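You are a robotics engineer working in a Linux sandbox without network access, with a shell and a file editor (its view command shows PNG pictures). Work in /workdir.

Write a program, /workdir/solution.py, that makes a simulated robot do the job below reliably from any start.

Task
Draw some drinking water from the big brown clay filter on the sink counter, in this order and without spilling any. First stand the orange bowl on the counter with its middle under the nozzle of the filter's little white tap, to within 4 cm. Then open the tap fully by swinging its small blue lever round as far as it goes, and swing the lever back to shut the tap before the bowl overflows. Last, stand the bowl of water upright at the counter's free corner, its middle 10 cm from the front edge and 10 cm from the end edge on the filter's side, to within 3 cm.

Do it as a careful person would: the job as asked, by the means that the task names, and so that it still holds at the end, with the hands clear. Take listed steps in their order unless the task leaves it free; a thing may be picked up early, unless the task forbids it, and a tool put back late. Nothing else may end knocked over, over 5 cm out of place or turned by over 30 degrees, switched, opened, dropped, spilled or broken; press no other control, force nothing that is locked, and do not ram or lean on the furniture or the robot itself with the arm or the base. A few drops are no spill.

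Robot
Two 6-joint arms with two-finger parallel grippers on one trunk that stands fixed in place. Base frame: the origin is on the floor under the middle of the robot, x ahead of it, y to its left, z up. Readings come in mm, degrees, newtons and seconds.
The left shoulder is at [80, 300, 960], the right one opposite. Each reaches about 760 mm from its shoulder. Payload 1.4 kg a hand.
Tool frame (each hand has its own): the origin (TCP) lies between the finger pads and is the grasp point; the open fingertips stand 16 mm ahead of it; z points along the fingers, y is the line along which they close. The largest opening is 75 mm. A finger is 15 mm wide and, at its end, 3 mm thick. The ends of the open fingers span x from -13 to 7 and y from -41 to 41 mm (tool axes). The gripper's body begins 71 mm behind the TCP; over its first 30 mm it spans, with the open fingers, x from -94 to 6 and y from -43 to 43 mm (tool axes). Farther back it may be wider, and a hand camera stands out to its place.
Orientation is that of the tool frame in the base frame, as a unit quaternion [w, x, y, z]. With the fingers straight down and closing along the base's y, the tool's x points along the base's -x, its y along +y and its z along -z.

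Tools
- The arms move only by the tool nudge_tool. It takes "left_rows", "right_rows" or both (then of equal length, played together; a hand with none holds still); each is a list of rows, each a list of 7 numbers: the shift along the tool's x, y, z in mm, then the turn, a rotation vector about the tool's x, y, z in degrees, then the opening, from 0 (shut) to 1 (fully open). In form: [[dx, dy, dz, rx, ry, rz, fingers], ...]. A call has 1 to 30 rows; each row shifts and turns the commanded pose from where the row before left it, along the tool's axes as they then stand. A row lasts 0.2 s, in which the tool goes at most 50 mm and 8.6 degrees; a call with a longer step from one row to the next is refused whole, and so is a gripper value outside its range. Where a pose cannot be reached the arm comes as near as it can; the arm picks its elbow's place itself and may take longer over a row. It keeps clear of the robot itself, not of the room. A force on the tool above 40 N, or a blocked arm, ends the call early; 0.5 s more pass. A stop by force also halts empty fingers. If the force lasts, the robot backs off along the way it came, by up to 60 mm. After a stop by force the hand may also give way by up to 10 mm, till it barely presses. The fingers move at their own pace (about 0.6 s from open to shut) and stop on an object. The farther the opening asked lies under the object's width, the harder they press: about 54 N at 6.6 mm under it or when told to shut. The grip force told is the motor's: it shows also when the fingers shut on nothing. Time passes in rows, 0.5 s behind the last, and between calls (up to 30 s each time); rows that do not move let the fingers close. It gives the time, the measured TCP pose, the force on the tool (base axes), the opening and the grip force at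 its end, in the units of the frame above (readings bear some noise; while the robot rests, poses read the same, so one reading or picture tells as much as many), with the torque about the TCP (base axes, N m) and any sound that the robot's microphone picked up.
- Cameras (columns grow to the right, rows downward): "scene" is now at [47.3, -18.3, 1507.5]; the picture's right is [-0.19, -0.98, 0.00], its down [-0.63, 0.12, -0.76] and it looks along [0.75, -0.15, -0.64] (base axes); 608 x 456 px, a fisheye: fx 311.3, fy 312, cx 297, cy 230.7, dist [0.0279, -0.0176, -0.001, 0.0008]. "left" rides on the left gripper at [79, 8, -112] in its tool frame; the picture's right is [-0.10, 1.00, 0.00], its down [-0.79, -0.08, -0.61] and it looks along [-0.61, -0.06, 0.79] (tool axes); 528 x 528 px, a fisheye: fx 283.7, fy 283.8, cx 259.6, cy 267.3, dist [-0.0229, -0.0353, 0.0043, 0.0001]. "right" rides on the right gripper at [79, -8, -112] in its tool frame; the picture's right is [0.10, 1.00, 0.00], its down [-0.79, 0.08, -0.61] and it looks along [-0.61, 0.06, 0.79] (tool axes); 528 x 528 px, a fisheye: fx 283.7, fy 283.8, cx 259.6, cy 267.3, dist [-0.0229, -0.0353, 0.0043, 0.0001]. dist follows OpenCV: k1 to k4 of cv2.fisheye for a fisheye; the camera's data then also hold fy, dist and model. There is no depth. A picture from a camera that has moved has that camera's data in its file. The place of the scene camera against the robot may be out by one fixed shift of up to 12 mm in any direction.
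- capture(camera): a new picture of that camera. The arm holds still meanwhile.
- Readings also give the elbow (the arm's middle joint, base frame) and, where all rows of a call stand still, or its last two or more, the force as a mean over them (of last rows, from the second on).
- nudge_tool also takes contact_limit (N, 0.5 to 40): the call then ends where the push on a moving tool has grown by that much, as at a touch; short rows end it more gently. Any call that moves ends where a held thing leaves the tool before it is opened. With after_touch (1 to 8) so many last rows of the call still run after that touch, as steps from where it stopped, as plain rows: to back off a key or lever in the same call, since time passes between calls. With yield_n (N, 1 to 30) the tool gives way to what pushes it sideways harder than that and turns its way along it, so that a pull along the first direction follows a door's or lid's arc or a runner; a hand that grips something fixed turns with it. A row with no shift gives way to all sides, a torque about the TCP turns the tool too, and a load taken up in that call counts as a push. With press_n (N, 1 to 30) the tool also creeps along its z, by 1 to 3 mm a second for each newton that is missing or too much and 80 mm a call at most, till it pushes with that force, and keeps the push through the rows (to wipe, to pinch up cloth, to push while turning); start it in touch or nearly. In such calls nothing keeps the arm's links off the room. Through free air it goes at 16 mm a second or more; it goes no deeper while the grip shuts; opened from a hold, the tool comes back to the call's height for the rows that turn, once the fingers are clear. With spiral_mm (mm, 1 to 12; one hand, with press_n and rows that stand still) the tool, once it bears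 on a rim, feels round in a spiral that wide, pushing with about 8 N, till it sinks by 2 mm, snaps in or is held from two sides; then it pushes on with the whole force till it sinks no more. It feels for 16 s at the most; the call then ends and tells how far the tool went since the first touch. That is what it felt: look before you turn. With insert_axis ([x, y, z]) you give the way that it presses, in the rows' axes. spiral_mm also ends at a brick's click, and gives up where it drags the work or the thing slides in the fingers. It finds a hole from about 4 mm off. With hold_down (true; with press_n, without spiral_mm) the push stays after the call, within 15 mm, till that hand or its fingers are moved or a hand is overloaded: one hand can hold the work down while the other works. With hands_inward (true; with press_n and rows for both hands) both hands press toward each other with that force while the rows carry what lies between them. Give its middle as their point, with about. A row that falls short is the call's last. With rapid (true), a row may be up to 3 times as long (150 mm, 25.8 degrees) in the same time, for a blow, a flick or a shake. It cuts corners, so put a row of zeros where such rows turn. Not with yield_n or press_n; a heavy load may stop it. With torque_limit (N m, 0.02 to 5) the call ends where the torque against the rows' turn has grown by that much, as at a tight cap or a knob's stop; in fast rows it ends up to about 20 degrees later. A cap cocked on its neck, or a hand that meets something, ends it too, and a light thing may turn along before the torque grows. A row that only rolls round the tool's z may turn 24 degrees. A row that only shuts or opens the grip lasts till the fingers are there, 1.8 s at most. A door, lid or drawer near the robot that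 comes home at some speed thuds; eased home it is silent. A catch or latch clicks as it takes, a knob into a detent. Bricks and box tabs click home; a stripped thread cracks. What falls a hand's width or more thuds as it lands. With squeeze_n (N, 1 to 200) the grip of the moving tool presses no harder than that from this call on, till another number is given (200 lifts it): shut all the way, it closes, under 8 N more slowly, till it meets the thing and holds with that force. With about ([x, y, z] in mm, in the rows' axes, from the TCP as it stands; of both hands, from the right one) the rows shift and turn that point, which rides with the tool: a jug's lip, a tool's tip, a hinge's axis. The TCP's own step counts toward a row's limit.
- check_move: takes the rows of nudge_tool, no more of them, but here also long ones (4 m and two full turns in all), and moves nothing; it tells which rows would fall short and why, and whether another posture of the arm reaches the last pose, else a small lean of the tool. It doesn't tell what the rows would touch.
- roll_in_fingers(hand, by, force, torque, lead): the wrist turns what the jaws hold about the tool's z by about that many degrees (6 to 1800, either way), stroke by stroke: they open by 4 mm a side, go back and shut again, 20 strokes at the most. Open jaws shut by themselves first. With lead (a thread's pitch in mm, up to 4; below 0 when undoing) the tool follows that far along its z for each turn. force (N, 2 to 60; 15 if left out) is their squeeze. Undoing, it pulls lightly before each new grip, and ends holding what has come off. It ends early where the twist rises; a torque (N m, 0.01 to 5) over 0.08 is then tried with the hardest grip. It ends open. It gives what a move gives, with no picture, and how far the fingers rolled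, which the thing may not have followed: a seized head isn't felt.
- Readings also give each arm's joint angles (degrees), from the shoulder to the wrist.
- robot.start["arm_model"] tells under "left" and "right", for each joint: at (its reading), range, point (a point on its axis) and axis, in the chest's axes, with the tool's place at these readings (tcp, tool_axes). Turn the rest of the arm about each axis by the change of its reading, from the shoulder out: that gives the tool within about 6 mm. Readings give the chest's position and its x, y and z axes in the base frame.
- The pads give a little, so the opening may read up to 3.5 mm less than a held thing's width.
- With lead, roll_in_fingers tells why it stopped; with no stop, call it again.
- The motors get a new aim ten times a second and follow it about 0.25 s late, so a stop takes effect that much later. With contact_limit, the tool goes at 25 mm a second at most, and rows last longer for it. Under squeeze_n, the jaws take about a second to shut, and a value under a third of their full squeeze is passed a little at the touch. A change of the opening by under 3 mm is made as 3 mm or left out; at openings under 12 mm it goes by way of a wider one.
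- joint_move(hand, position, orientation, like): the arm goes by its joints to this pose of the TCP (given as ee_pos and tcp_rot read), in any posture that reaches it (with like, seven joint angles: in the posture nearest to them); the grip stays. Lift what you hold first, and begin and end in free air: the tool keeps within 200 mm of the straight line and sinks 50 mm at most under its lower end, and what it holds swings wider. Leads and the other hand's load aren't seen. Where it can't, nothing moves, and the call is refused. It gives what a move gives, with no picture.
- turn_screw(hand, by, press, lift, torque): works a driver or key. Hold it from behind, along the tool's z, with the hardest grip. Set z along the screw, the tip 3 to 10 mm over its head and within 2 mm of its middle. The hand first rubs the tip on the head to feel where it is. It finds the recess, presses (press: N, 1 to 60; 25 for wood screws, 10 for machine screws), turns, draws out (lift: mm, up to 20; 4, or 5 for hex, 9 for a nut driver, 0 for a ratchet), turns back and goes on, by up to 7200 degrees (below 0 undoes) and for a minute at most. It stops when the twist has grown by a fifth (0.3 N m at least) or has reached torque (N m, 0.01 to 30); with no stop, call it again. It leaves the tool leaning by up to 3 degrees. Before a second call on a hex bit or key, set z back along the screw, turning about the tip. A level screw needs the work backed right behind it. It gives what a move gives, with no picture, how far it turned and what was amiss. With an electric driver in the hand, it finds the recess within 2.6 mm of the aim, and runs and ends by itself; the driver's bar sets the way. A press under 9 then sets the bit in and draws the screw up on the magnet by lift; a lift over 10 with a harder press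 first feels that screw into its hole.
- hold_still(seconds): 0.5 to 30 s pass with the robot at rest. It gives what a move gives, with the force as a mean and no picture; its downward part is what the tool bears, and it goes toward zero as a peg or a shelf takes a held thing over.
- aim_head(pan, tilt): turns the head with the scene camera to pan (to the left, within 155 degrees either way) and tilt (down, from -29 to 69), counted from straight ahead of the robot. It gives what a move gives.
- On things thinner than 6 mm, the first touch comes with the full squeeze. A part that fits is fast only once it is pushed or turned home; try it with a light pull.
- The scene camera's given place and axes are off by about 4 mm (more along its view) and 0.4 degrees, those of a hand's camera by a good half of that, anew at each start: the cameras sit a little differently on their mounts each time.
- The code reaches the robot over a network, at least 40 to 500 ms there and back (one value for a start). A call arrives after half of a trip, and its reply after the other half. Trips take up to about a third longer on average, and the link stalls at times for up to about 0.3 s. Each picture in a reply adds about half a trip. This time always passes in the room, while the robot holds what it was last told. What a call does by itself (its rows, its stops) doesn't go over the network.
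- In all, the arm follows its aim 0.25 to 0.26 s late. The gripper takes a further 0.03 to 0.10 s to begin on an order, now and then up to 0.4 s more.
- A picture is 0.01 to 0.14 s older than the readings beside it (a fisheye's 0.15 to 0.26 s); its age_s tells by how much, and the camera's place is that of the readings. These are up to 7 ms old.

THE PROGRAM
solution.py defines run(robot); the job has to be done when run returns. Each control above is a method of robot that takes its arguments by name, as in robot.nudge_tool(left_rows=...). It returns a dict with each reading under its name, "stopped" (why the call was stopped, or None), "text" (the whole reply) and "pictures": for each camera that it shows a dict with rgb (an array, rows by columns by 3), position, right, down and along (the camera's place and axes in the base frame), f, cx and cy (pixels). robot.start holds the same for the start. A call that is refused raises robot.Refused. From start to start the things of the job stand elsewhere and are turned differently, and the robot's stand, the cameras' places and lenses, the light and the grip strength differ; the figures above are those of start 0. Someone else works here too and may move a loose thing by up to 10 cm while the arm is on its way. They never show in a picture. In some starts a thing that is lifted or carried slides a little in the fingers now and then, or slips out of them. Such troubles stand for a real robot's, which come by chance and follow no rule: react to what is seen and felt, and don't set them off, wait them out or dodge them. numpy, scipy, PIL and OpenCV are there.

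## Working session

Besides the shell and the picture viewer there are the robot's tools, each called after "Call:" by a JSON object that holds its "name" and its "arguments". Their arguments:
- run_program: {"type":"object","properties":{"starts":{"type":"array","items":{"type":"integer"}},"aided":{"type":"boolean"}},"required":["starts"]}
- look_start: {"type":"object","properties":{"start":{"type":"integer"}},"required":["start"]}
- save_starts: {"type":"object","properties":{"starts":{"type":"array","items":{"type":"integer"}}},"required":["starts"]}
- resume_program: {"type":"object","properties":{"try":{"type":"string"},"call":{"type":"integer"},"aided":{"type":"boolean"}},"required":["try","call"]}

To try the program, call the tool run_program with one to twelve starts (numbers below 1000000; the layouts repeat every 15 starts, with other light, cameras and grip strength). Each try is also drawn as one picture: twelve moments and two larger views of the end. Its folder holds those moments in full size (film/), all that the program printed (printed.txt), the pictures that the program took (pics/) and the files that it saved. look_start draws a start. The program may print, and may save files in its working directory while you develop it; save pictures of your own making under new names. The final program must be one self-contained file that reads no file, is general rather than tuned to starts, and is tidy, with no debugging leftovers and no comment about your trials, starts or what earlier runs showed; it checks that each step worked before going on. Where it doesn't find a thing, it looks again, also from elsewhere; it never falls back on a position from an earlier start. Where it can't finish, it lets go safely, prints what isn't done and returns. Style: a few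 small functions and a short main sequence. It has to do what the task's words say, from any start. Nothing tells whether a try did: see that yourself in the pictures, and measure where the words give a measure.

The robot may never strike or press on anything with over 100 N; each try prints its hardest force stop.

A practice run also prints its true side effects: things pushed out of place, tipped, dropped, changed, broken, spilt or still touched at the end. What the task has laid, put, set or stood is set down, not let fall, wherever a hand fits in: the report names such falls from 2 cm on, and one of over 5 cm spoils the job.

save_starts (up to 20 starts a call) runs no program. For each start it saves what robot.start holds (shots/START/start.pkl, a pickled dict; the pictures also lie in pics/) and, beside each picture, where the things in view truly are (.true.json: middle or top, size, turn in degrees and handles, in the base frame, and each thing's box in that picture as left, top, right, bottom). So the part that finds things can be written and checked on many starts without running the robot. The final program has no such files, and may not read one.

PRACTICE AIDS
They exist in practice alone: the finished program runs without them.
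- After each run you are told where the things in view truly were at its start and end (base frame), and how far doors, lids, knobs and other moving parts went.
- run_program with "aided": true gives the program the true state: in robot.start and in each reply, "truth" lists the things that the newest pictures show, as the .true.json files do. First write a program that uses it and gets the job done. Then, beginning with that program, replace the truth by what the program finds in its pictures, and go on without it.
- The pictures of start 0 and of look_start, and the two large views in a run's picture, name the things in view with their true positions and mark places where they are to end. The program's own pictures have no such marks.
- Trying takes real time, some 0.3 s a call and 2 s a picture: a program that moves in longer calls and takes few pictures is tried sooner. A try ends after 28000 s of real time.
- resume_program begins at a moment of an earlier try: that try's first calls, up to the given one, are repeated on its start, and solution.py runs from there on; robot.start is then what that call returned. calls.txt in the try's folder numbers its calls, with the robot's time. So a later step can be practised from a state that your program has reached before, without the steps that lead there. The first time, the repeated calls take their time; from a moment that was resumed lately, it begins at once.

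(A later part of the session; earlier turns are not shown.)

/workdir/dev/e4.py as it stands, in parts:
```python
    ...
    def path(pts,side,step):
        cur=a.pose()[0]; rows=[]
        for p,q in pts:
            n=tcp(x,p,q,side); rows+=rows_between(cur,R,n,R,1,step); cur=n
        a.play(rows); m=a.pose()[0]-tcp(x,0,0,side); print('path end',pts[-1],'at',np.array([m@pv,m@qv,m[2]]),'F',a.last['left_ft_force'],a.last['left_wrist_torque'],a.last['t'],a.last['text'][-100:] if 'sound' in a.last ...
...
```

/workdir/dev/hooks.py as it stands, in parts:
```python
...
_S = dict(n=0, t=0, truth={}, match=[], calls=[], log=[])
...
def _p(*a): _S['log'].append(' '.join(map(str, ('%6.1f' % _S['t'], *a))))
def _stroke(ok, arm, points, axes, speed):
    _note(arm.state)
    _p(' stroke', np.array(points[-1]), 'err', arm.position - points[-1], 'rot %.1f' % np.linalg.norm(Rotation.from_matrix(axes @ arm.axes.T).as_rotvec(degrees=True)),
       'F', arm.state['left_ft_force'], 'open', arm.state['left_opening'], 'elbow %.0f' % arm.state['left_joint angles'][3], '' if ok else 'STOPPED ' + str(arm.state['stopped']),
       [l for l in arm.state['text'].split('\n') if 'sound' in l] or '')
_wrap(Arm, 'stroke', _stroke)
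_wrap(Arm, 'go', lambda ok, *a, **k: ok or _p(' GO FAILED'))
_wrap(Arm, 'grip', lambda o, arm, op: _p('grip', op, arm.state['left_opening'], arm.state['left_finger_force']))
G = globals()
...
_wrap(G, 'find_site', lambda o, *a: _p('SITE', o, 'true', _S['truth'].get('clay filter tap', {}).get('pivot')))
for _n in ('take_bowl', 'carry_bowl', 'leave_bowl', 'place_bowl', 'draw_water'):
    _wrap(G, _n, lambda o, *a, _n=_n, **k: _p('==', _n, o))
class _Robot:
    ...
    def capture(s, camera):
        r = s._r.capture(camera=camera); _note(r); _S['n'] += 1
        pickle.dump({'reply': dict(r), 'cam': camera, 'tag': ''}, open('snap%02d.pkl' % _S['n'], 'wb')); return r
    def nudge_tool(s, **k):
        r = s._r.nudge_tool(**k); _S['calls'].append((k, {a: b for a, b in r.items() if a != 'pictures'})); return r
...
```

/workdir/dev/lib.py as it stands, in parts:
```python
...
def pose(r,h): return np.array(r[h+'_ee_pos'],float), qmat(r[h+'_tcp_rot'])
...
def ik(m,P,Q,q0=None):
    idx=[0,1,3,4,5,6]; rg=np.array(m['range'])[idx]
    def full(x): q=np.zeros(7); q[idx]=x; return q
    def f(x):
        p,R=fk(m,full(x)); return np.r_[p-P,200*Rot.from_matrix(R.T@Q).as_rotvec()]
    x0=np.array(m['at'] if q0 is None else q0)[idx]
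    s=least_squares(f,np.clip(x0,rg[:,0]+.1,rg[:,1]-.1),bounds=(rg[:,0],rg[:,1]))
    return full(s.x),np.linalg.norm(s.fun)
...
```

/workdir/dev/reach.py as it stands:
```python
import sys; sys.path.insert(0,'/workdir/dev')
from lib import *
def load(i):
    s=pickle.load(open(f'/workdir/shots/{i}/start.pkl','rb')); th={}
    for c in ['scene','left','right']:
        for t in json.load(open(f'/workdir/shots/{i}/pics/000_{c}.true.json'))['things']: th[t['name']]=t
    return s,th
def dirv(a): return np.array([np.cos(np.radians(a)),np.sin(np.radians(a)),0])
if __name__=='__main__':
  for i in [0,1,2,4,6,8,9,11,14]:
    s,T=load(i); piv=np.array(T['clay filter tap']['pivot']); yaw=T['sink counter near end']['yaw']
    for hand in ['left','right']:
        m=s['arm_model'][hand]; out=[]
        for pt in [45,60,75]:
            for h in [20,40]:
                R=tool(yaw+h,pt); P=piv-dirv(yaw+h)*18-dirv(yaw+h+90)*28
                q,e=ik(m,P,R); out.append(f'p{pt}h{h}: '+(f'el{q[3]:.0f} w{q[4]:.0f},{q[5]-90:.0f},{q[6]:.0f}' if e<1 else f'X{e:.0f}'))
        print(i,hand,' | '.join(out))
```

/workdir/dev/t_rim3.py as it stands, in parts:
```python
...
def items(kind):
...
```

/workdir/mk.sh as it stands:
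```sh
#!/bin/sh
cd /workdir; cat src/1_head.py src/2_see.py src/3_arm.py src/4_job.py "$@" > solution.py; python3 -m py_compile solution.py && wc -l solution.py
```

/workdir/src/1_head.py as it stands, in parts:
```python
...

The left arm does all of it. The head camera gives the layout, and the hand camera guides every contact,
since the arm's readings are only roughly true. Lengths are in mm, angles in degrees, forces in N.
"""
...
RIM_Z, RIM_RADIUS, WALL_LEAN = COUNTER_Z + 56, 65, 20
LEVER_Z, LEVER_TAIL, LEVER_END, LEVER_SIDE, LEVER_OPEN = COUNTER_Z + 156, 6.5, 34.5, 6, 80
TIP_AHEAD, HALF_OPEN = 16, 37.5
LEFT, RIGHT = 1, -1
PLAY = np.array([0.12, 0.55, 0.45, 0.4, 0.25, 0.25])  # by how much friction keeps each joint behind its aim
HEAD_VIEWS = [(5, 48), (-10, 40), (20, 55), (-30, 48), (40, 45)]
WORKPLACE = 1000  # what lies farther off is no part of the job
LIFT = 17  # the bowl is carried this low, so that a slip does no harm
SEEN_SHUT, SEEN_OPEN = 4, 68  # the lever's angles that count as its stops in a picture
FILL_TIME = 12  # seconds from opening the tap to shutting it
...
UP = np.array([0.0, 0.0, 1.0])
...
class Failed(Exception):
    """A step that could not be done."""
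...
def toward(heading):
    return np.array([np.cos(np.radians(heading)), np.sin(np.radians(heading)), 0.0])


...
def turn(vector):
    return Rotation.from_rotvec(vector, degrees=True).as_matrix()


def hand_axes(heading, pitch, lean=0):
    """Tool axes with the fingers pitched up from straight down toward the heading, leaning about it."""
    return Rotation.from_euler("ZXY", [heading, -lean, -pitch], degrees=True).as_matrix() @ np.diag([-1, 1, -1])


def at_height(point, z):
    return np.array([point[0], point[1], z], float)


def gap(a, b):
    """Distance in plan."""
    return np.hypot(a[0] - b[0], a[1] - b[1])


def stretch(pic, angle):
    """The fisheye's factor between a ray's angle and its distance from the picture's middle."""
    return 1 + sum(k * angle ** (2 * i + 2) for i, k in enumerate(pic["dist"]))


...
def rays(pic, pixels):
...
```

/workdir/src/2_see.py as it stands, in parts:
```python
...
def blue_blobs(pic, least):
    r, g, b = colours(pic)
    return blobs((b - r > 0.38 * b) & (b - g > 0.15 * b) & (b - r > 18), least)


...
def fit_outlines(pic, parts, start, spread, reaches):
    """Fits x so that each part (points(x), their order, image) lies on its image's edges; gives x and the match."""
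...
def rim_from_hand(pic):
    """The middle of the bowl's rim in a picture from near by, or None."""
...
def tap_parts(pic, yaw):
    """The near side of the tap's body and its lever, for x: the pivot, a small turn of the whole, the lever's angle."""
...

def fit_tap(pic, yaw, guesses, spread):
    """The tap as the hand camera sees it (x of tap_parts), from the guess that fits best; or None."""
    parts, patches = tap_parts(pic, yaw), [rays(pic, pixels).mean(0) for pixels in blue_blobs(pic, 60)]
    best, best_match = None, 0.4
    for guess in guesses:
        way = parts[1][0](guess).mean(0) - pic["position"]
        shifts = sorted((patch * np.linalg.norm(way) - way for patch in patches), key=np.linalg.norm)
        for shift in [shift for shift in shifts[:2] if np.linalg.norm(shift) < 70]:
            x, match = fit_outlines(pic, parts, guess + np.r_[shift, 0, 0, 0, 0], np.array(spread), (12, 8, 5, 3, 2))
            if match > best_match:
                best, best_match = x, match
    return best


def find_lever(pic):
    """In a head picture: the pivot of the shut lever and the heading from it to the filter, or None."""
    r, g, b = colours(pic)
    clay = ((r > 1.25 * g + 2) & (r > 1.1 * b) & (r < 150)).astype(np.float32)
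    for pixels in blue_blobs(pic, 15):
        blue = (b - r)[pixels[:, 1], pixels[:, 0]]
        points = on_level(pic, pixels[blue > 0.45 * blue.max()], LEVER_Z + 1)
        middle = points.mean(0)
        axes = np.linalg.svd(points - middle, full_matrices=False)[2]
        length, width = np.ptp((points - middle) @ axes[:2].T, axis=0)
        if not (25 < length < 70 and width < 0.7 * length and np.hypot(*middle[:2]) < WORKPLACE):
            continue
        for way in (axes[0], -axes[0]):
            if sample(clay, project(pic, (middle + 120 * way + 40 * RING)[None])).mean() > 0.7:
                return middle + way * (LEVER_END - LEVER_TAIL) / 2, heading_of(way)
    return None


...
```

View /tmp/m.png

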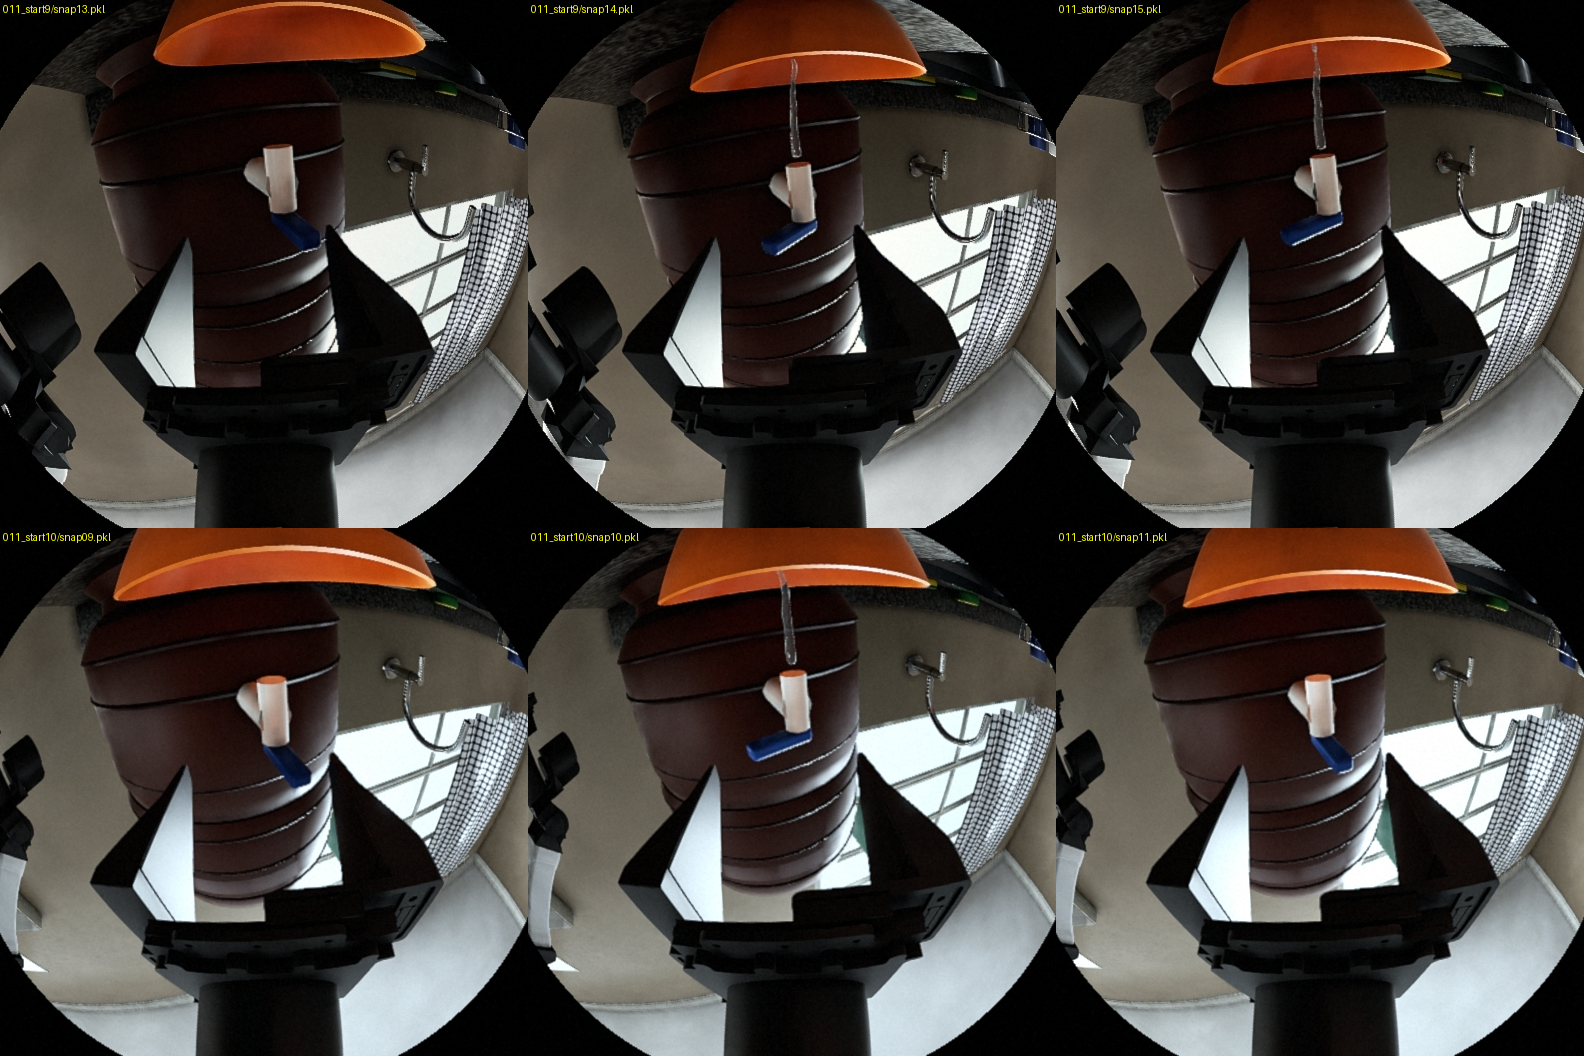

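```bash
cd /workdir && cat > /tmp/reach2.py <<'EOF'
import sys; sys.path.insert(0,'/workdir/dev')
from reach import load,dirv,ik,np
exec(open('/workdir/src/1_head.py').read())
def st(m,P,R,side):
    q0=np.array(m['at']); q0[4]=0
    q,e=ik(m,P,R,q0); sh=np.array([80,300 if side=='left' else -300,960]); d=np.linalg.norm(P-R@[42,0,167]-sh)
    return (q[3] if e<1 else -e),q[5]-90,q[4],q[6],d
def f(L): 
    L=np.array(L); return '%4.0f/%3.0f y%3.0f p%3.0f r%3.0f'%(L[:,0].min(),L[:,4].max(),np.abs(L[:,1]).max(),np.abs(L[:,2]).max(),np.abs(L[:,3]).max())
for i in [0,1,2,3,4,6,8,9,11,14]:
    s,T=load(i); piv=np.array(T['clay filter tap']['pivot']); yaw=T['sink counter near end']['yaw']
    b0=at_height(T['bowl']['centre'],926); b1=at_height(piv-20*dirv(yaw),926); b2=at_height(piv-129*dirv(yaw)-75*dirv(yaw+90),926)
    print('layout',i,piv[:2])
    for side,hs in (('left',(35,)),('right',(50,65,80))):
      for h in hs:
        m=s['arm_model'][side]; H=yaw+h; R=hand_axes(H,56,20)
        g=lambda b:[st(m,b+60*toward(H+90)+u*UP,R,side) for u in (-10,35)]
        print('  bowl',side.ljust(5),h,' | '.join(f(g(b)) for b in (b0,b1,b2)))
    for side in ('left','right'):
        m=s['arm_model'][side]; o=[]
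        for h in (20,30,40):
            R=hand_axes(yaw+h,90); o.append('h%d '%h+f([st(m,piv-R@[0,r+37.5,out+16],R,side) for out,r in ((105,-40),(12,35),(5,-30),(20,-100))]))
        print('  lever',side.ljust(5),' | '.join(o))
EOF
python3 /tmp/reach2.py
```

```text
layout 0 [625. -81.]
  bowl left  35   93/444 y  3 p  8 r 22 |   65/514 y  4 p 12 r 26 |  108/396 y  9 p 12 r 30
  bowl right 50  -10/572 y 44 p 49 r 13 |   47/536 y 37 p 31 r  4 |   80/463 y 46 p 26 r 16
  bowl right 65   53/533 y 32 p 25 r  1 |   71/500 y 24 p 13 r  8 |   98/425 y 34 p  9 r  1
  bowl right 80   73/499 y 18 p 11 r 12 |   84/470 y  9 p  5 r 18 |  110/390 y 20 p 11 r 11
  lever left  h20   80/508 y 20 p 47 r  0 | h30   69/535 y 33 p 45 r  0 | h40   52/566 y 47 p 42 r  0
  lever right h20   66/541 y 73 p 44 r  0 | h30   81/505 y 61 p 46 r  0 | h40   94/471 y 46 p 49 r  0
layout 1 [554. 132.]
  bowl left  35  111/371 y 35 p  6 r  2 |  109/386 y 16 p 12 r 14 |  139/264 y 18 p 15 r 12
  bowl right 50 -137/765 y 46 p 19 r  9 |  -59/647 y 47 p 38 r 13 |  -43/612 y 55 p 56 r 30
  bowl right 65 -107/725 y 39 p 20 r  1 |  -29/608 y 39 p 39 r  4 |  -11/573 y 48 p 54 r 20
  bowl right 80  -78/685 y 30 p 21 r  6 |   -1/570 y 28 p 41 r  5 |   54/534 y 38 p 28 r  5
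  lever left  h20  131/335 y 21 p 51 r  0 | h30  130/343 y 18 p 51 r  0 | h40  124/369 y 32 p 52 r  0
  lever right h20  -49/664 y 88 p 42 r 35 | h30  -22/628 y 82 p 35 r  4 | h40   31/592 y 71 p 38 r  0
layout 2 [554. -10.]
  bowl left  35  116/359 y 17 p 13 r 13 |  100/422 y  1 p 10 r 24 |  131/304 y  6 p 18 r 28
  bowl right 50  -58/645 y 49 p 40 r 15 |   44/535 y 45 p 40 r 14 |   66/485 y 53 p 44 r 31
  bowl right 65  -27/605 y 41 p 41 r  7 |   72/496 y 33 p 17 r  0 |   89/446 y 44 p 20 r 13
  bowl right 80   22/567 y 30 p 38 r  3 |   87/461 y 19 p  6 r 11 |  104/408 y 32 p  6 r  1
  lever left  h20  113/411 y 21 p 52 r  0 | h30  105/437 y 34 p 51 r  0 | h40   95/469 y 49 p 50 r  0
  lever right h20   64/546 y 85 p 45 r  0 | h30   81/510 y 74 p 47 r  0 | h40   94/475 y 62 p 49 r  0
layout 3 [625. 132.]
  bowl left  35   95/429 y 32 p  8 r  1 |   88/453 y 16 p  4 r 13 |  124/329 y 18 p 15 r 12
  bowl right 50 -153/786 y 41 p 14 r  4 |  -84/687 y 42 p 26 r  5 |  -56/640 y 51 p 43 r 19
  bowl right 65 -124/746 y 34 p 14 r  4 |  -54/647 y 33 p 28 r  4 |  -25/600 y 43 p 44 r 10
  bowl right 80  -96/708 y 25 p 16 r 10 |  -28/611 y 22 p 31 r 11 |   32/561 y 33 p 35 r  0
  lever left  h20  113/403 y 21 p 52 r  0 | h30  115/401 y 13 p 52 r  0 | h40  108/424 y 26 p 51 r  0
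  lever right h20  -79/701 y 82 p 19 r  8 | h30  -52/665 y 75 p 26 r  3 | h40  -25/628 y 64 p 31 r  2
layout 4 [660.  25.]
  bowl left  35   91/445 y 19 p  5 r 12 |   69/505 y  6 p 11 r 20 |  112/379 y  5 p 14 r 21
  bowl right 50  -94/703 y 42 p 24 r  5 |  -46/630 y 39 p 34 r  3 |  -10/566 y 49 p 55 r 20
  bowl right 65  -65/663 y 33 p 26 r  3 |  -18/592 y 28 p 36 r  6 |   55/527 y 38 p 28 r  5
  bowl right 80  -38/626 y 23 p 28 r 10 |   34/559 y 15 p 27 r 14 |   76/490 y 25 p 12 r  7
  lever left  h20   94/466 y  8 p 49 r  0 | h30   88/487 y 22 p 48 r  0 | h40   77/514 y 35 p 47 r  0
  lever right h20  -34/639 y 78 p 32 r  3 | h30   -6/603 y 66 p 35 r  1 | h40   50/568 y 53 p 39 r  0
layout 6 [696.  61.]
  bowl left  35   84/466 y 22 p  8 r  9 |   55/531 y 10 p 17 r 17 |  105/403 y 10 p 11 r 17
  bowl right 50 -121/741 y 40 p 18 r  2 |  -79/680 y 36 p 24 r  2 |  -38/615 y 46 p 43 r 13
  bowl right 65  -92/701 y 31 p 19 r  5 |  -52/642 y 26 p 26 r  8 |   -8/576 y 37 p 44 r  5
  bowl right 80  -65/664 y 21 p 21 r 12 |  -28/609 y 14 p 29 r 15 |   52/539 y 24 p 22 r  7
  lever left  h20   88/485 y 14 p 47 r  0 | h30   84/495 y 16 p 47 r  0 | h40   74/520 y 29 p 46 r  0
  lever right h20  -73/689 y 75 p 20 r  3 | h30  -46/653 y 66 p 26 r  2 | h40  -19/618 y 53 p 31 r  1
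layout 8 [554.  61.]
  bowl left  35  128/309 y 22 p 14 r 10 |  107/398 y  7 p 12 r 19 |  137/276 y  5 p 17 r 21
  bowl right 50  -63/650 y 52 p 43 r 20 |  -23/589 y 47 p 49 r 16 |   -6/548 y 55 p 70 r 36
  bowl right 65  -32/611 y 45 p 43 r 11 |   38/550 y 37 p 35 r  4 |   62/509 y 47 p 34 r 17
  bowl right 80   -3/572 y 35 p 44 r  2 |   66/514 y 24 p 15 r  8 |   84/470 y 35 p 14 r  2
  lever left  h20  125/363 y 13 p 51 r  0 | h30  119/387 y 27 p 51 r  0 | h40  111/416 y 40 p 52 r  0
  lever right h20   -5/604 y 88 p 39 r  5 | h30   52/568 y 79 p 42 r  0 | h40   72/532 y 67 p 45 r  0
layout 9 [ 625. -151.]
  bowl left  35   85/466 y  6 p  4 r 20 |   43/551 y 10 p 22 r 30 |   95/439 y 16 p  7 r 34
  bowl right 50  -35/613 y 42 p 39 r  8 |   70/496 y 32 p 17 r  1 |   99/413 y 42 p 14 r  9
  bowl right 65   -7/575 y 32 p 41 r  2 |   86/462 y 18 p  6 r 12 |  112/376 y 29 p  8 r  4
  bowl right 80   51/540 y 18 p 20 r 12 |   95/436 y  2 p  9 r 22 |  122/344 y 13 p 15 r 15
  lever left  h20   56/560 y 25 p 42 r  0 | h30   32/589 y 38 p 39 r  0 | h40  -20/622 y 52 p 34 r  1
  lever right h20   84/496 y 67 p 47 r  0 | h30   96/462 y 53 p 49 r  0 | h40  106/430 y 37 p 51 r  0
layout 11 [699.  85.]
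  bowl left  35  113/369 y 33 p  6 r 47 |   67/501 y 37 p 22 r 51 |   85/449 y 47 p 25 r 65
  bowl right 50   18/571 y 13 p 35 r 16 |  -13/588 y  1 p 32 r 23 |   88/460 y  2 p  6 r 23
  bowl right 65   48/548 y  3 p 19 r 25 |   -4/573 y 15 p 36 r 33 |   93/445 y 15 p  6 r 33
  bowl right 80   55/536 y 19 p 19 r 36 |   -6/571 y 30 p 41 r 45 |   91/443 y 31 p  9 r 46
  lever left  h20   28/588 y 60 p 38 r  0 | h30  -24/624 y 73 p 34 r  2 | h40  -51/659 y 84 p 29 r  4
  lever right h20   53/563 y 21 p 40 r  0 | h30   59/551 y  8 p 41 r  0 | h40   49/565 y 19 p 40 r  0
layout 14 [660.  96.]
  bowl left  35   71/494 y 28 p 15 r  5 |   74/491 y 13 p  9 r 16 |  115/364 y 14 p 14 r 15
  bowl right 50 -168/804 y 36 p 10 r  1 |  -80/681 y 39 p 25 r  2 |  -45/625 y 49 p 44 r 16
  bowl right 65 -140/764 y 28 p 10 r  7 |  -51/642 y 30 p 27 r  6 |  -15/585 y 41 p 44 r  8
  bowl right 80 -113/727 y 19 p 12 r 13 |  -26/607 y 18 p 31 r 13 |   46/548 y 29 p 26 r  4
  lever left  h20  102/440 y 17 p 50 r  0 | h30  101/448 y 15 p 50 r  0 | h40   93/472 y 28 p 50 r  0
  lever right h20  -74/693 y 79 p 20 r  5 | h30  -47/656 y 71 p 27 r  3 | h40  -20/620 y 58 p 31 r  1
```

```bash
cd /workdir && mkdir -p old && cp -r src old/src_011 && cat > src/3_arm.py <<'EOF'


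# ---------------------------------------------------------------- moving

class Arm:
    """One arm, moved in straight lines with the play of its joints allowed for."""

    def __init__(self, robot, side):
        self.robot, self.side, self.name = robot, side, "left" if side == LEFT else "right"
        self.state, self.opening, self.lag, self.lead = robot.start, 1.0, np.zeros(6), np.zeros(6)

    def reading(self, name):
        return np.array(self.state[f"{self.name}_{name}"], float)

    @property
    def position(self):
        return self.reading("ee_pos")

    @property
    def axes(self):
        return Rotation.from_quat(np.roll(self.reading("tcp_rot"), -1)).as_matrix()

    def picture(self):
        return self.robot.capture(camera=self.name)["pictures"][self.name]

    def nudge(self, rows):
        self.state = self.robot.nudge_tool(**{f"{self.name}_rows": rows})

    def stretch(self, point, axes):
        """How far the wrist is from the shoulder at this pose."""
        return np.linalg.norm(point + axes @ WRIST - SHOULDER * [1, self.side, 1])

    def jacobian(self, angles):
        """The tool's shift and turn for one degree at each joint."""
        model = {key: np.array(value) for key, value in self.robot.start["arm_model"][self.name].items()}
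        axes, shift, lines = np.eye(3), np.zeros(3), []
        for axis, point, change in zip(model["axis"][JOINTS], model["point"][JOINTS], angles - model["at"][JOINTS]):
            lines.append((axes @ axis, axes @ point + shift))
            axes, shift = axes @ turn(axis * change), shift + axes @ (point - turn(axis * change) @ point)
        tcp = axes @ model["tcp"] + shift
        return np.array([np.r_[np.radians(np.cross(axis, tcp - point)), axis] for axis, point in lines]).T

    def lead_for(self, step, angles):
        """The joints' turns for a step, and how far the command must then lead the tool to overcome their friction."""
        jacobian = self.jacobian(angles)
        turns = np.linalg.lstsq(jacobian, step, rcond=1e-2)[0]
        play = PLAY + PLAY_BY_REACH * np.abs(jacobian[2])
        self.lag = np.clip(self.lag + 5 * turns, -play, play)
        return turns, jacobian @ self.lag

    def stroke(self, points, axes, speed):
        """One pass through the points; tells whether it ran to its end and left the hand free."""
        position, now, angles, rows = self.position, self.axes, self.reading("joint angles")[JOINTS], []
        for point in points:
            move = np.r_[point - position, Rotation.from_matrix(axes @ now.T).as_rotvec(degrees=True)]
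            count = 1 + int(max(np.linalg.norm(move[:3]) / (0.2 * speed), np.linalg.norm(move[3:]) / 4.5))
            for _ in range(count):
                turns, lead = self.lead_for(move / count, angles)
                step = (move / count + lead - self.lead).reshape(2, 3) @ turn(self.lead[3:]) @ now
                rows.append([*step.ravel().tolist(), self.opening])
                now, angles, self.lead = turn(move[3:] / count) @ now, angles + turns, lead
            position = point
        for first in range(0, len(rows), 30):
            self.nudge(rows[first:first + 30])
            if self.state["stopped"] or np.linalg.norm(self.reading("ft_force")) > BLOCKED:
                return False
        return True

    def go(self, point, axes, speed=120, within=10):
        """Goes to the pose, correcting by the readings; tells whether it got there."""
        for _ in range(4):
            if not self.stroke([point], axes, speed):
                return False
            if np.linalg.norm(self.position - point) < within:
                return True
        return np.linalg.norm(self.position - point) < within + 4

    def park(self):
        """Takes the hand up and back to where it hides nothing from the head."""
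        place = PARK * [1, self.side, 1]
        if self.position[2] < RIM_Z + 30:
            self.go(at_height(self.position, RIM_Z + 60), self.axes, within=25)
        if np.linalg.norm(self.position - place) > 30:
            self.go(place, hand_axes(0, 50), within=30)

    def grip(self, opening):
        self.opening = opening
        self.nudge([[0, 0, 0, 0, 0, 0, opening]])

    def wait_till(self, time):
        if time - self.state["t"] > 0.5:
            self.state = self.robot.hold_still(seconds=float(time - self.state["t"]))

    def holds(self):
        return self.opening == 0 and self.reading("opening") > 1.0


def park(arms):
    for arm in arms:
        arm.park()


def handiest(arms, poses):
    """The arm that has to stretch least for its poses(arm); the other one makes way."""
    best = min(arms, key=lambda arm: max(arm.stretch(*pose) for pose in poses(arm)))
    park(arm for arm in arms if arm is not best)
    return best


class Head:
    """The head camera, which looks about when a thing is not in its view."""

    def __init__(self, robot):
        self.robot, self.aim = robot, None

    def find(self, finder, views=HEAD_VIEWS):
        for view in views:
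            if view != self.aim:
                self.aim = view
                self.robot.aim_head(pan=view[0], tilt=view[1])
            found = finder(self.robot.capture(camera="scene")["pictures"]["scene"])
            if found is not None:
                return found
        return None
EOF
cat > src/4_job.py <<'EOF'


# ---------------------------------------------------------------- the bowl

def rim_grip(arm, site, rim, up=0, back=0):
    """The pose that pinches the bowl's wall to the hand's left of its middle, or a pose above and behind that one."""
    heading = site.yaw + (35 if arm.side == LEFT else 80)
    return rim + 60 * toward(heading + 90) - back * toward(heading) + (up - 10) * UP, hand_axes(heading, 56, WALL_LEAN)


def take_bowl(arm, site, rim):
    """Closes in on the rim, looking anew at each stop, and pinches it; gives where it was if it is then held."""
    near = False
    for _ in range(6):
        arm.opening = 0.55
        if not arm.go(*rim_grip(arm, site, rim, *((55, 15) if near else (90, 70))), within=5 if near else 15):
            break
        seen = rim_from_hand(arm.picture())
        if seen is None:
            break
        rim, moved = seen, np.linalg.norm(seen - rim)
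        if near and moved < 12:
            if arm.go(*rim_grip(arm, site, rim, 28), 60, 2.5) and arm.go(*rim_grip(arm, site, rim), 40, 2.5):
                arm.grip(0)
            break
        near = moved < 45
    return rim if arm.holds() else None


def carry_bowl(arm, shift):
    """Lifts the bowl just off the counter and moves it by the shift, as far as the hold on it lasts."""
    start, axes = arm.position, arm.axes
    for place in np.linspace(start, start + shift, 2 + int(np.linalg.norm(shift) / 50)):
        if not (arm.go(place + LIFT * UP, axes, 45, 4) and arm.holds()):
            return
    arm.go(place + 4 * UP, axes, 25, 4)


def leave_bowl(arm):
    """Lowers a held bowl till the counter bears it, opens the fingers, lifts them off the rim and draws back."""
    place, axes = arm.position, arm.axes
    for _ in range(6):
        height = arm.position[2]
        if not (arm.holds() and arm.stroke([at_height(place, height - 9)], axes, 25)) or height - arm.position[2] < 4:
            break
    arm.grip(0.55)
    above, axes = arm.position + 42 * UP, arm.axes
    if not any(arm.go(above, axes, 50, 6) for _ in range(2)):
        raise Failed("the hand does not come free of the bowl")
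    arm.go(above - 85 * axes[:, 2], axes, within=20)


def find_bowl(arms, head):
    rim = head.find(rim_from_head, HEAD_VIEWS[:1])
    if rim is None:
        park(arms)
        rim = head.find(rim_from_head)
    if rim is None:
        raise Failed("the bowl is not to be seen")
    return rim


def move_bowl(arms, head, site, rim, goal):
    """One try at taking the bowl to the goal; it ends with the bowl on the counter and the hand clear."""
    arm = handiest(arms, lambda arm: [rim_grip(arm, site, place) for place in (rim, goal)])
    try:
        taken = take_bowl(arm, site, rim)
        if taken is not None:
            held = head.find(rim_from_head, HEAD_VIEWS[:1])
            if held is None:
                held = rim if gap(rim, taken) < 30 else taken
            carry_bowl(arm, at_height(goal - held, 0))
    finally:
        leave_bowl(arm)


def place_bowl(arms, head, site, goal, within, short):
    """Stands the bowl at the goal, aiming so much short of it; takes it up again till the head sees it there."""
    tries, rim = 7, find_bowl(arms, head)
    while gap(rim, goal) > within:
        if not tries:
            raise Failed("the bowl could not be brought to its place")
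        move_bowl(arms, head, site, rim, at_height(goal, RIM_Z) - short * toward(site.yaw))
        tries, rim = tries - 1, find_bowl(arms, head)


# ---------------------------------------------------------------- the tap

class Lever:
    """Works the tap's lever with an open hand as a fork: its left finger opens, its right finger shuts.

    A fingertip's place is told from the pivot: so far out toward the hand, and so far to the right.
    A swing starts with the lever between the fingers, dwells a little beyond the stop and ends clear of the lever.
    """

    SLANT, CLEAR = 30, 47
    OPENING = [(19, 0), (15, 16), *[(14, 28)] * 3, (CLEAR, 26), (CLEAR, -30)]
    SHUTTING = [(6, 26), (13, 12), (18, 0), *[(20, -26)] * 3, (CLEAR, -20), (CLEAR, 45)]

    def __init__(self, arms, site):
        self.yaw, self.axes = site.yaw, hand_axes(site.yaw + self.SLANT, 90)
        self.tap, self.angle, self.picture = np.r_[site.tap, 0, 0, 0], 0, None
        poses = [(self.tcp(*tip, finger), self.axes)
                 for path, finger in ((self.OPENING, LEFT), (self.SHUTTING, RIGHT)) for tip in path]
        self.arm = handiest(arms, lambda arm: poses)

    def tcp(self, out, right, finger=LEFT):
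        return self.tap[:3] - self.axes @ [0, right + finger * HALF_OPEN, out + TIP_AHEAD] - 3 * UP

    def around(self, out):
        """The hand's place for having the lever midway between the fingers."""
        return self.tcp(out, 0.4 * LEVER_END * np.sin(np.radians(self.angle - self.SLANT)) - HALF_OPEN)

    def look(self, angles, spread, reach):
        """Fits the tap anew near where it was, from these guesses of the lever's angle; tells whether it is seen."""
        self.picture = self.arm.picture()
        fit = fit_tap(self.picture, self.yaw, [np.r_[self.tap, angle] for angle in angles], spread, reach)
        if fit is not None:
            self.tap, self.angle = fit[:6], fit[6]
        return fit is not None

    def approach(self):
        """Brings the hand up to the shut lever; tells whether it is there, with the bowl seen under the nozzle."""
        self.arm.opening, under = 1.0, False
        for out, up, within, reach in ((105, 30, 15, 80), (60, 0, 5, 35), (self.OPENING[0][0], 0, 3, 20)):
            if not (self.arm.go(self.around(out) + up * UP, self.axes, 100, within)
                    and self.look([0], [2, 2, 2, 0.1], reach)):
                return False
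            rim = rim_from_hand(self.picture)
            if rim is not None:
                under = gap(rim, self.tap) < 38
        return under

    def swing(self, path, finger):
        """Swings the lever along the path and looks at it; tells whether it is seen."""
        if self.arm.go(self.around(path[0][0]), self.axes, 60, 3):
            self.arm.stroke([self.tcp(*tip, finger) for tip in path], self.axes, 55)
            self.angle = LEVER_OPEN
        self.back_off(self.CLEAR)
        for right in (None, -38, -20):
            if right:
                self.arm.go(self.tcp(55, right), self.axes, within=6)
            if self.look([0, LEVER_OPEN / 2, LEVER_OPEN], [0.2, 0.2, 0.2, 30], 15):
                return True
        return False

    def back_off(self, out):
        """Draws the fingers straight back if they are nearer to the pivot than that."""
        ahead = (self.arm.position - self.tcp(out, 0)) @ self.axes[:, 2]
        if ahead > 6:
            self.arm.go(self.arm.position - ahead * self.axes[:, 2], self.axes)


def open_tap(lever):
    """Swings the lever to its stop and lets the water run."""
    for _ in range(4):
        if lever.angle < SEEN_SHUT:
            end = lever.arm.state["t"] + FILL_TIME
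        if lever.swing(lever.OPENING, LEFT) and lever.angle > SEEN_OPEN:
            return lever.arm.wait_till(end)
        if lever.angle >= SEEN_SHUT and lever.arm.state["t"] > end:
            break
    raise Failed("the lever is not seen at its stop")


def shut_tap(lever):
    """Swings the lever back till it is seen shut, and takes the hand away."""
    for _ in range(5):
        if lever.angle >= SEEN_SHUT:
            lever.swing(lever.SHUTTING, RIGHT)
    lever.back_off(110)
    if lever.angle >= SEEN_SHUT:
        raise Failed("the lever is not seen shut")


# ---------------------------------------------------------------- the job

def bowl_under_tap(arms, head):
    """Stands the bowl under the nozzle and brings a hand to the lever; gives the site and the lever."""
    for _ in range(3):
        park(arms)
        site = head.find(find_site)
        if site is None:
            raise Failed("the tap and the counter's corner are not to be seen")
        place_bowl(arms, head, site, site.tap, within=32, short=28)
        lever = Lever(arms, site)
        if lever.approach():
            return site, lever
        lever.back_off(110)
    raise Failed("the hand does not find the tap with the bowl under it")


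def draw_water(lever):
    try:
        open_tap(lever)
    finally:
        shut_tap(lever)


def run(robot):
    arms, head = [Arm(robot, LEFT), Arm(robot, RIGHT)], Head(robot)
    to_do = ["stand the bowl under the tap", "open and shut the tap", "stand the bowl at the corner"]
    try:
        site, lever = bowl_under_tap(arms, head)
        to_do.pop(0)
        draw_water(lever)
        to_do.pop(0)
        place_bowl(arms, head, site, site.corner + 100 * (toward(site.yaw) + toward(site.yaw + 90)), within=16, short=5)
    except (Failed, robot.Refused) as trouble:
        print(f"Not done: {', '.join(to_do)} ({trouble}).")
    park(arms)
EOF
python3 - <<'EOF'
s=open('src/1_head.py').read()
i=s.index("PLAY = "); j=s.index("HEAD_VIEWS")
s=s[:i]+'''SHOULDER, WRIST, PARK = np.array([80, 300, 960]), np.array([-42, 0, -167]), np.array([330, 345, 1060])
JOINTS = [0, 1, 3, 4, 5, 6]
PLAY = np.array([0.1, 0, 0.45, 0.4, 0.18, 0.25])  # by how much friction keeps each joint behind its aim
PLAY_BY_REACH = np.array([0, 0.08, 0, 0, 0, 0])  # the shoulder's grows with the weight that it bears
BLOCKED = 25  # a force that friction alone does not show
'''+s[j:]
s=s.replace("The left arm does all of it. The head camera gives the layout, and the hand camera guides every contact,\nsince the arm's readings are only roughly true. Lengths are in mm, angles in degrees, forces in N.",
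"Each step is done by the arm that reaches it best. The head camera gives the layout, and the hand's camera guides\nevery contact, since the arm's readings are only roughly true. Lengths are in mm, angles in degrees, forces in N.")
s=s.replace("def stretch(pic","def fisheye(pic").replace("stretch(pic, angle)","fisheye(pic, angle)")
open('src/1_head.py','w').write(s)
s=open('src/2_see.py').read()
i=s.index("def fit_tap"); j=s.index("def find_lever")
s=s[:i]+'''def fit_tap(pic, yaw, guesses, spread, reach):
    """The tap as a hand's camera sees it (x of tap_parts), within reach of the guess that fits best; or None."""
    parts, patches = tap_parts(pic, yaw), [rays(pic, pixels).mean(0) for pixels in blue_blobs(pic, 60)]
    best, best_match = None, 0.42
    for guess in guesses if patches else []:
        way = parts[1][0](guess).mean(0) - pic["position"]
        shift = min((patch * np.linalg.norm(way) - way for patch in patches), key=np.linalg.norm)
        x, match = fit_outlines(pic, parts, guess + np.r_[shift, 0, 0, 0, 0], np.r_[30, 30, 30, spread], (12, 8, 5, 3, 2))
        if match > best_match and np.linalg.norm(x[:3] - guess[:3]) < reach:
            best, best_match = x, match
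    return best


'''+s[j:]
open('src/2_see.py','w').write(s)
s=open('dev/hooks.py').read()
s=s.replace("_p(' stroke', np","_p(' stroke', arm.name[0], np").replace("arm.state['left_ft_force']","arm.reading('ft_force')").replace("arm.state['left_opening']","arm.reading('opening')").replace("arm.state['left_joint angles']","arm.reading('joint angles')").replace("arm.state['left_finger_force']","arm.reading('finger_force')")
s=s.replace("if 'sound' in l]","if 'sound' in l or 'reach' in l]").replace("'place_bowl', 'draw_water'","'place_bowl', 'open_tap', 'shut_tap'")
open('dev/hooks.py','w').write(s)
EOF
./mk.sh dev/hooks.py; python3 - <<'EOF'
import pickle,numpy as np
exec(open('/workdir/src/1_head.py').read()+open('/workdir/src/3_arm.py').read())
s,_=pickle.load(open('/workdir/runs/011_start9/calls.pkl','rb'))
class R: start=s
a=Arm(R,LEFT); print(np.linalg.svd(a.jacobian(a.reading('joint angles')[JOINTS]))[1])
for el in (90,60,40,25): print(el,np.linalg.svd(a.jacobian(np.array([30,60,el,-10,100,20.])))[1])
EOF
```

```text
679 solution.py
[8.51273079 6.714377   4.80060194 1.23979993 0.80100429 0.48765938]
90 [13.72515129 10.05304473  3.4240331   1.07161311  0.75658722  0.41607767]
60 [15.210469   12.68047648  2.60012669  1.00918467  0.7555832   0.36897661]
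40 [15.91920758 13.32743821  1.8641049   0.99028769  0.74617247  0.30295709]
25 [16.25133922 13.15248379  1.32190879  0.98112309  0.73170426  0.18729359]
```

Call:
{"name": "run_program", "arguments": {"starts": [9,12,11,0,6,5], "aided": true}}

```text
start 9: the program ran to its end; ended at 96 s after 71 calls; force stops 0; side effects: none; picture: runs/012_start9/film.png
truly, at the start (base frame, mm): bowl middle [607.0, 52.0, 898.0], turned -162.0 degrees; sink counter near end top [573.0, -64.0, 870.0], turned -45.0 degrees; clay filter tap middle [615.0, -141.0, 1026.0], turned to 0.0 degrees (shut 0.0, open 80.0); clay water filter middle [732.0, -258.0, 995.0], turned -135.0 degrees
truly, at the end (base frame, mm): bowl middle [477.0, -107.0, 898.0], turned -162.0 degrees; sink counter near end top [573.0, -64.0, 870.0], turned -45.0 degrees; clay filter tap middle [615.0, -141.0, 1026.0], turned to -0.0 degrees (shut 0.0, open 80.0); clay water filter middle [732.0, -258.0, 995.0], turned -135.0 degrees; clay filter top chamber middle [750.0, -276.0, 1220.0], turned -135.0 degrees
truly, parts that move: clay filter tap turns from 0 (shut) to 80 (open) degrees: 0 at the start, 0 to 80 on the way, -0 at the end; sink window lever turns from 0 (shut) to 60 (open) degrees: -0 at the start, -0 to -0 on the way, -0 at the end

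start 12: the program ran to its end; ended at 149 s after 89 calls; force stops 0; side effects: none; picture: runs/012_start12/film.png
truly, at the start (base frame, mm): bowl middle [614.0, -2.0, 898.0], turned 125.0 degrees; sink counter near end top [573.0, -64.0, 870.0], turned -45.0 degrees; clay filter tap middle [615.0, -141.0, 1026.0], turned to 0.0 degrees (shut 0.0, open 80.0); clay water filter middle [732.0, -258.0, 995.0], turned -135.0 degrees
truly, at the end (base frame, mm): bowl middle [478.0, -108.0, 898.0], turned 120.0 degrees; sink counter near end top [573.0, -64.0, 870.0], turned -45.0 degrees; clay filter tap middle [615.0, -141.0, 1026.0], turned to -0.0 degrees (shut 0.0, open 80.0); clay filter top chamber middle [750.0, -276.0, 1220.0], turned -135.0 degrees; clay water filter middle [732.0, -258.0, 995.0], turned -135.0 degrees
truly, parts that move: clay filter tap turns from 0 (shut) to 80 (open) degrees: 0 at the start, 0 to 80 on the way, -0 at the end; sink window lever turns from 0 (shut) to 60 (open) degrees: -0 at the start, -0 to -0 on the way, -0 at the end

start 11: the program ran to its end; ended at 111 s after 72 calls; force stops 0; side effects: none; picture: runs/012_start11/film.png
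truly, at the start (base frame, mm): bowl middle [564.0, 171.0, 898.0], turned 14.0 degrees; sink counter near end top [600.0, 110.0, 870.0], turned 0.0 degrees; clay filter tap middle [685.0, 85.0, 1026.0], turned to 0.0 degrees (shut 0.0, open 80.0); used coffee cup middle [752.0, 388.0, 760.0], turned 70.0 degrees
truly, at the end (base frame, mm): bowl middle [571.0, 0.0, 898.0], turned 11.0 degrees; sink counter near end top [600.0, 110.0, 870.0], turned 0.0 degrees; clay filter tap middle [685.0, 85.0, 1026.0], turned to -0.0 degrees (shut 0.0, open 80.0)
truly, parts that move: clay filter tap turns from 0 (shut) to 80 (open) degrees: 0 at the start, 0 to 77.7 on the way, -0 at the end; sink window lever turns from 0 (shut) to 60 (open) degrees: -0 at the start, -0 to -0 on the way, -0 at the end

start 0: the program ran to its end; ended at 116 s after 72 calls; force stops 0; side effects: none; picture: runs/012_start0/film.png
truly, at the start (base frame, mm): bowl middle [574.0, 25.0, 898.0], turned -68.0 degrees; sink counter near end top [573.0, 7.0, 870.0], turned -45.0 degrees; clay filter tap middle [615.0, -71.0, 1026.0], turned to 0.0 degrees (shut 0.0, open 80.0); clay water filter middle [732.0, -187.0, 995.0], turned -135.0 degrees
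truly, at the end (base frame, mm): bowl middle [480.0, -36.0, 898.0], turned -69.0 degrees; sink counter near end top [573.0, 7.0, 870.0], turned -45.0 degrees; clay filter tap middle [615.0, -71.0, 1026.0], turned to -0.0 degrees (shut 0.0, open 80.0)
truly, parts that move: clay filter tap turns from 0 (shut) to 80 (open) degrees: 0 at the start, 0 to 80 on the way, -0 at the end; sink window lever turns from 0 (shut) to 60 (open) degrees: -0 at the start, -0 to -0 on the way, -0 at the end

start 6: the program ran to its end; ended at 119 s after 71 calls; force stops 0; side effects: none; picture: runs/012_start6/film.png
truly, at the start (base frame, mm): bowl middle [624.0, 204.0, 898.0], turned 165.0 degrees; sink counter near end top [643.0, 148.0, 870.0], turned -45.0 degrees; clay filter tap middle [686.0, 71.0, 1026.0], turned to 0.0 degrees (shut 0.0, open 80.0)
truly, at the end (base frame, mm): bowl middle [561.0, 106.0, 898.0], turned 164.0 degrees; sink counter near end top [643.0, 148.0, 870.0], turned -45.0 degrees; clay filter tap middle [686.0, 71.0, 1026.0], turned to -0.0 degrees (shut 0.0, open 80.0)
truly, parts that move: clay filter tap turns from 0 (shut) to 80 (open) degrees: 0 at the start, 0 to 74.4 on the way, -0 at the end

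start 5: the program ran to its end; ended at 101 s after 64 calls; force stops 0; side effects: none; picture: runs/012_start5/film.png
truly, at the start (base frame, mm): bowl middle [506.0, 168.0, 898.0], turned -129.0 degrees; sink counter near end top [502.0, 78.0, 870.0], turned -45.0 degrees; clay filter tap middle [544.0, 0.0, 1026.0], turned to 0.0 degrees (shut 0.0, open 80.0); clay water filter middle [661.0, -116.0, 995.0], turned -135.0 degrees; clay filter top chamber middle [679.0, -134.0, 1220.0], turned -135.0 degrees
truly, at the end (base frame, mm): bowl middle [407.0, 24.0, 898.0], turned -132.0 degrees; sink counter near end top [502.0, 78.0, 870.0], turned -45.0 degrees; clay filter tap middle [544.0, 0.0, 1026.0], turned to -0.0 degrees (shut 0.0, open 80.0); clay water filter middle [661.0, -116.0, 995.0], turned -135.0 degrees; clay filter top chamber middle [679.0, -134.0, 1220.0], turned -135.0 degrees
truly, parts that move: clay filter tap turns from 0 (shut) to 80 (open) degrees: 0 at the start, 0 to 73.2 on the way, -0 at the end; sink window lever turns from 0 (shut) to 60 (open) degrees: -0 at the start, -0 to -0 on the way, -0 at the end
```

```bash
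cd /workdir && cat > dev/h_sweep.py <<'EOF'

def open_tap(lever):
    arm = lever.arm
    arm.go(lever.around(19), lever.axes, 60, 3); prev = lever.around(19)
    for tip in [(19,-15),(19,0),(15,16),(14,28),(14,40),(14,52),(30,52),(47,40),(47,-30)]:
        p = lever.tcp(*tip); arm.stroke([arm.position + p - prev], lever.axes, 55); prev = p
        arm.picture(); d = (lever.tcp(0, 0) - arm.position) @ lever.axes
        print(tip, 'at out %.1f right %.1f dz %.1f' % (d[2], d[1], arm.position[2] - p[2]), 'F(tool)', arm.reading('ft_force') @ lever.axes, 'true', _S['truth']['clay filter tap']['now'], 'snap', _S['n'])
    lever.angle = 80
_pb = place_bowl
def place_bowl(*a, within, short):
    if within > 20: _pb(*a, within=within, short=short)
EOF
./mk.sh dev/hooks.py dev/h_sweep.py; grep TAP runs/012_start5/log.txt runs/012_start6/log.txt runs/012_start11/log.txt | cut -c1-170
```

```text
691 solution.py
runs/012_start5/log.txt:  41.4 TAP [ 566.9   -7.8 1004.4    3.4   -0.4    0.8    0. ] [(0.0, 0.68)] true 0.0 snap 7
runs/012_start5/log.txt:  43.6 TAP [ 574.9  -11.8 1006.9    3.9    0.2    0.    -0. ] [(-0.0, 0.72)] true 0.0 snap 8
runs/012_start5/log.txt:  45.6 TAP [ 574.6  -11.3 1008.8    4.     2.6   -0.5   -0. ] [(-0.0, 0.68)] true 0.0 snap 9
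runs/012_start5/log.txt:  52.2 TAP [ 576.   -11.1 1009.2    4.1    2.6   -0.5   75.7] [(15.3, 0.22), (49.5, 0.33), (75.7, 0.6)] true 73.2 snap 10
runs/012_start5/log.txt:  65.8 TAP [ 573.4  -13.1 1008.5    4.1    2.6   -0.5    0.3] [(0.3, 0.68), (43.1, 0.36), (76.2, 0.44)] true -0.0 snap 11
runs/012_start6/log.txt:  46.5 TAP [ 696.2   62.3 1010.7    1.7    1.3    0.2    0. ] [(0.0, 0.7)] true 0.0 snap 7
runs/012_start6/log.txt:  49.0 TAP [ 708.7   59.2 1013.3    2.7    0.3    1.5    0. ] [(0.0, 0.66)] true 0.0 snap 8
runs/012_start6/log.txt:  51.3 TAP [ 710.2   59.2 1016.8    1.7    0.6    1.9    0. ] [(0.0, 0.61)] true 0.0 snap 9
runs/012_start6/log.txt:  58.4 TAP [ 702.4   62.2 1014.1    1.6    0.6    1.9   54.7] [(24.0, 0.24), (54.7, 0.68), (54.6, 0.67)] true 55.6 snap 10
runs/012_start6/log.txt:  65.3 TAP [ 706.7   61.  1014.7    1.6    0.6    1.9   79.1] [(12.8, 0.26), (51.0, 0.31), (79.1, 0.5)] true 74.4 snap 11
runs/012_start6/log.txt:  74.0 TAP [ 709.2   56.5 1015.1    1.6    0.6    1.9    0.3] [(0.3, 0.6), (36.5, 0.29), (89.4, 0.33)] true -0.0 snap 12
runs/012_start11/log.txt:  46.5 TAP [ 696.2   84.9 1020.8    2.2    1.2    1.9    0. ] [(0.0, 0.69)] true 0.0 snap 8
runs/012_start11/log.txt:  48.2 TAP [ 701.3   85.5 1022.6    3.4    0.5    2.     0. ] [(0.0, 0.74)] true 0.0 snap 9
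runs/012_start11/log.txt:  51.0 TAP [ 704.1   80.3 1022.9    2.7    0.7    0.3   -0. ] [(-0.0, 0.68)] true 0.0 snap 10
runs/012_start11/log.txt:  60.1 TAP [ 702.2   85.2 1024.5    2.6    0.8    0.3   80.6] [(-50.8, 0.23), (55.9, 0.38), (80.6, 0.59)] true 77.7 snap 11
runs/012_start11/log.txt:  70.8 TAP [ 702.8   81.3 1023.6    2.7    0.8    0.3    1.7] [(1.7, 0.62), (39.0, 0.38), (65.6, 0.37)] true -0.0 snap 12
```

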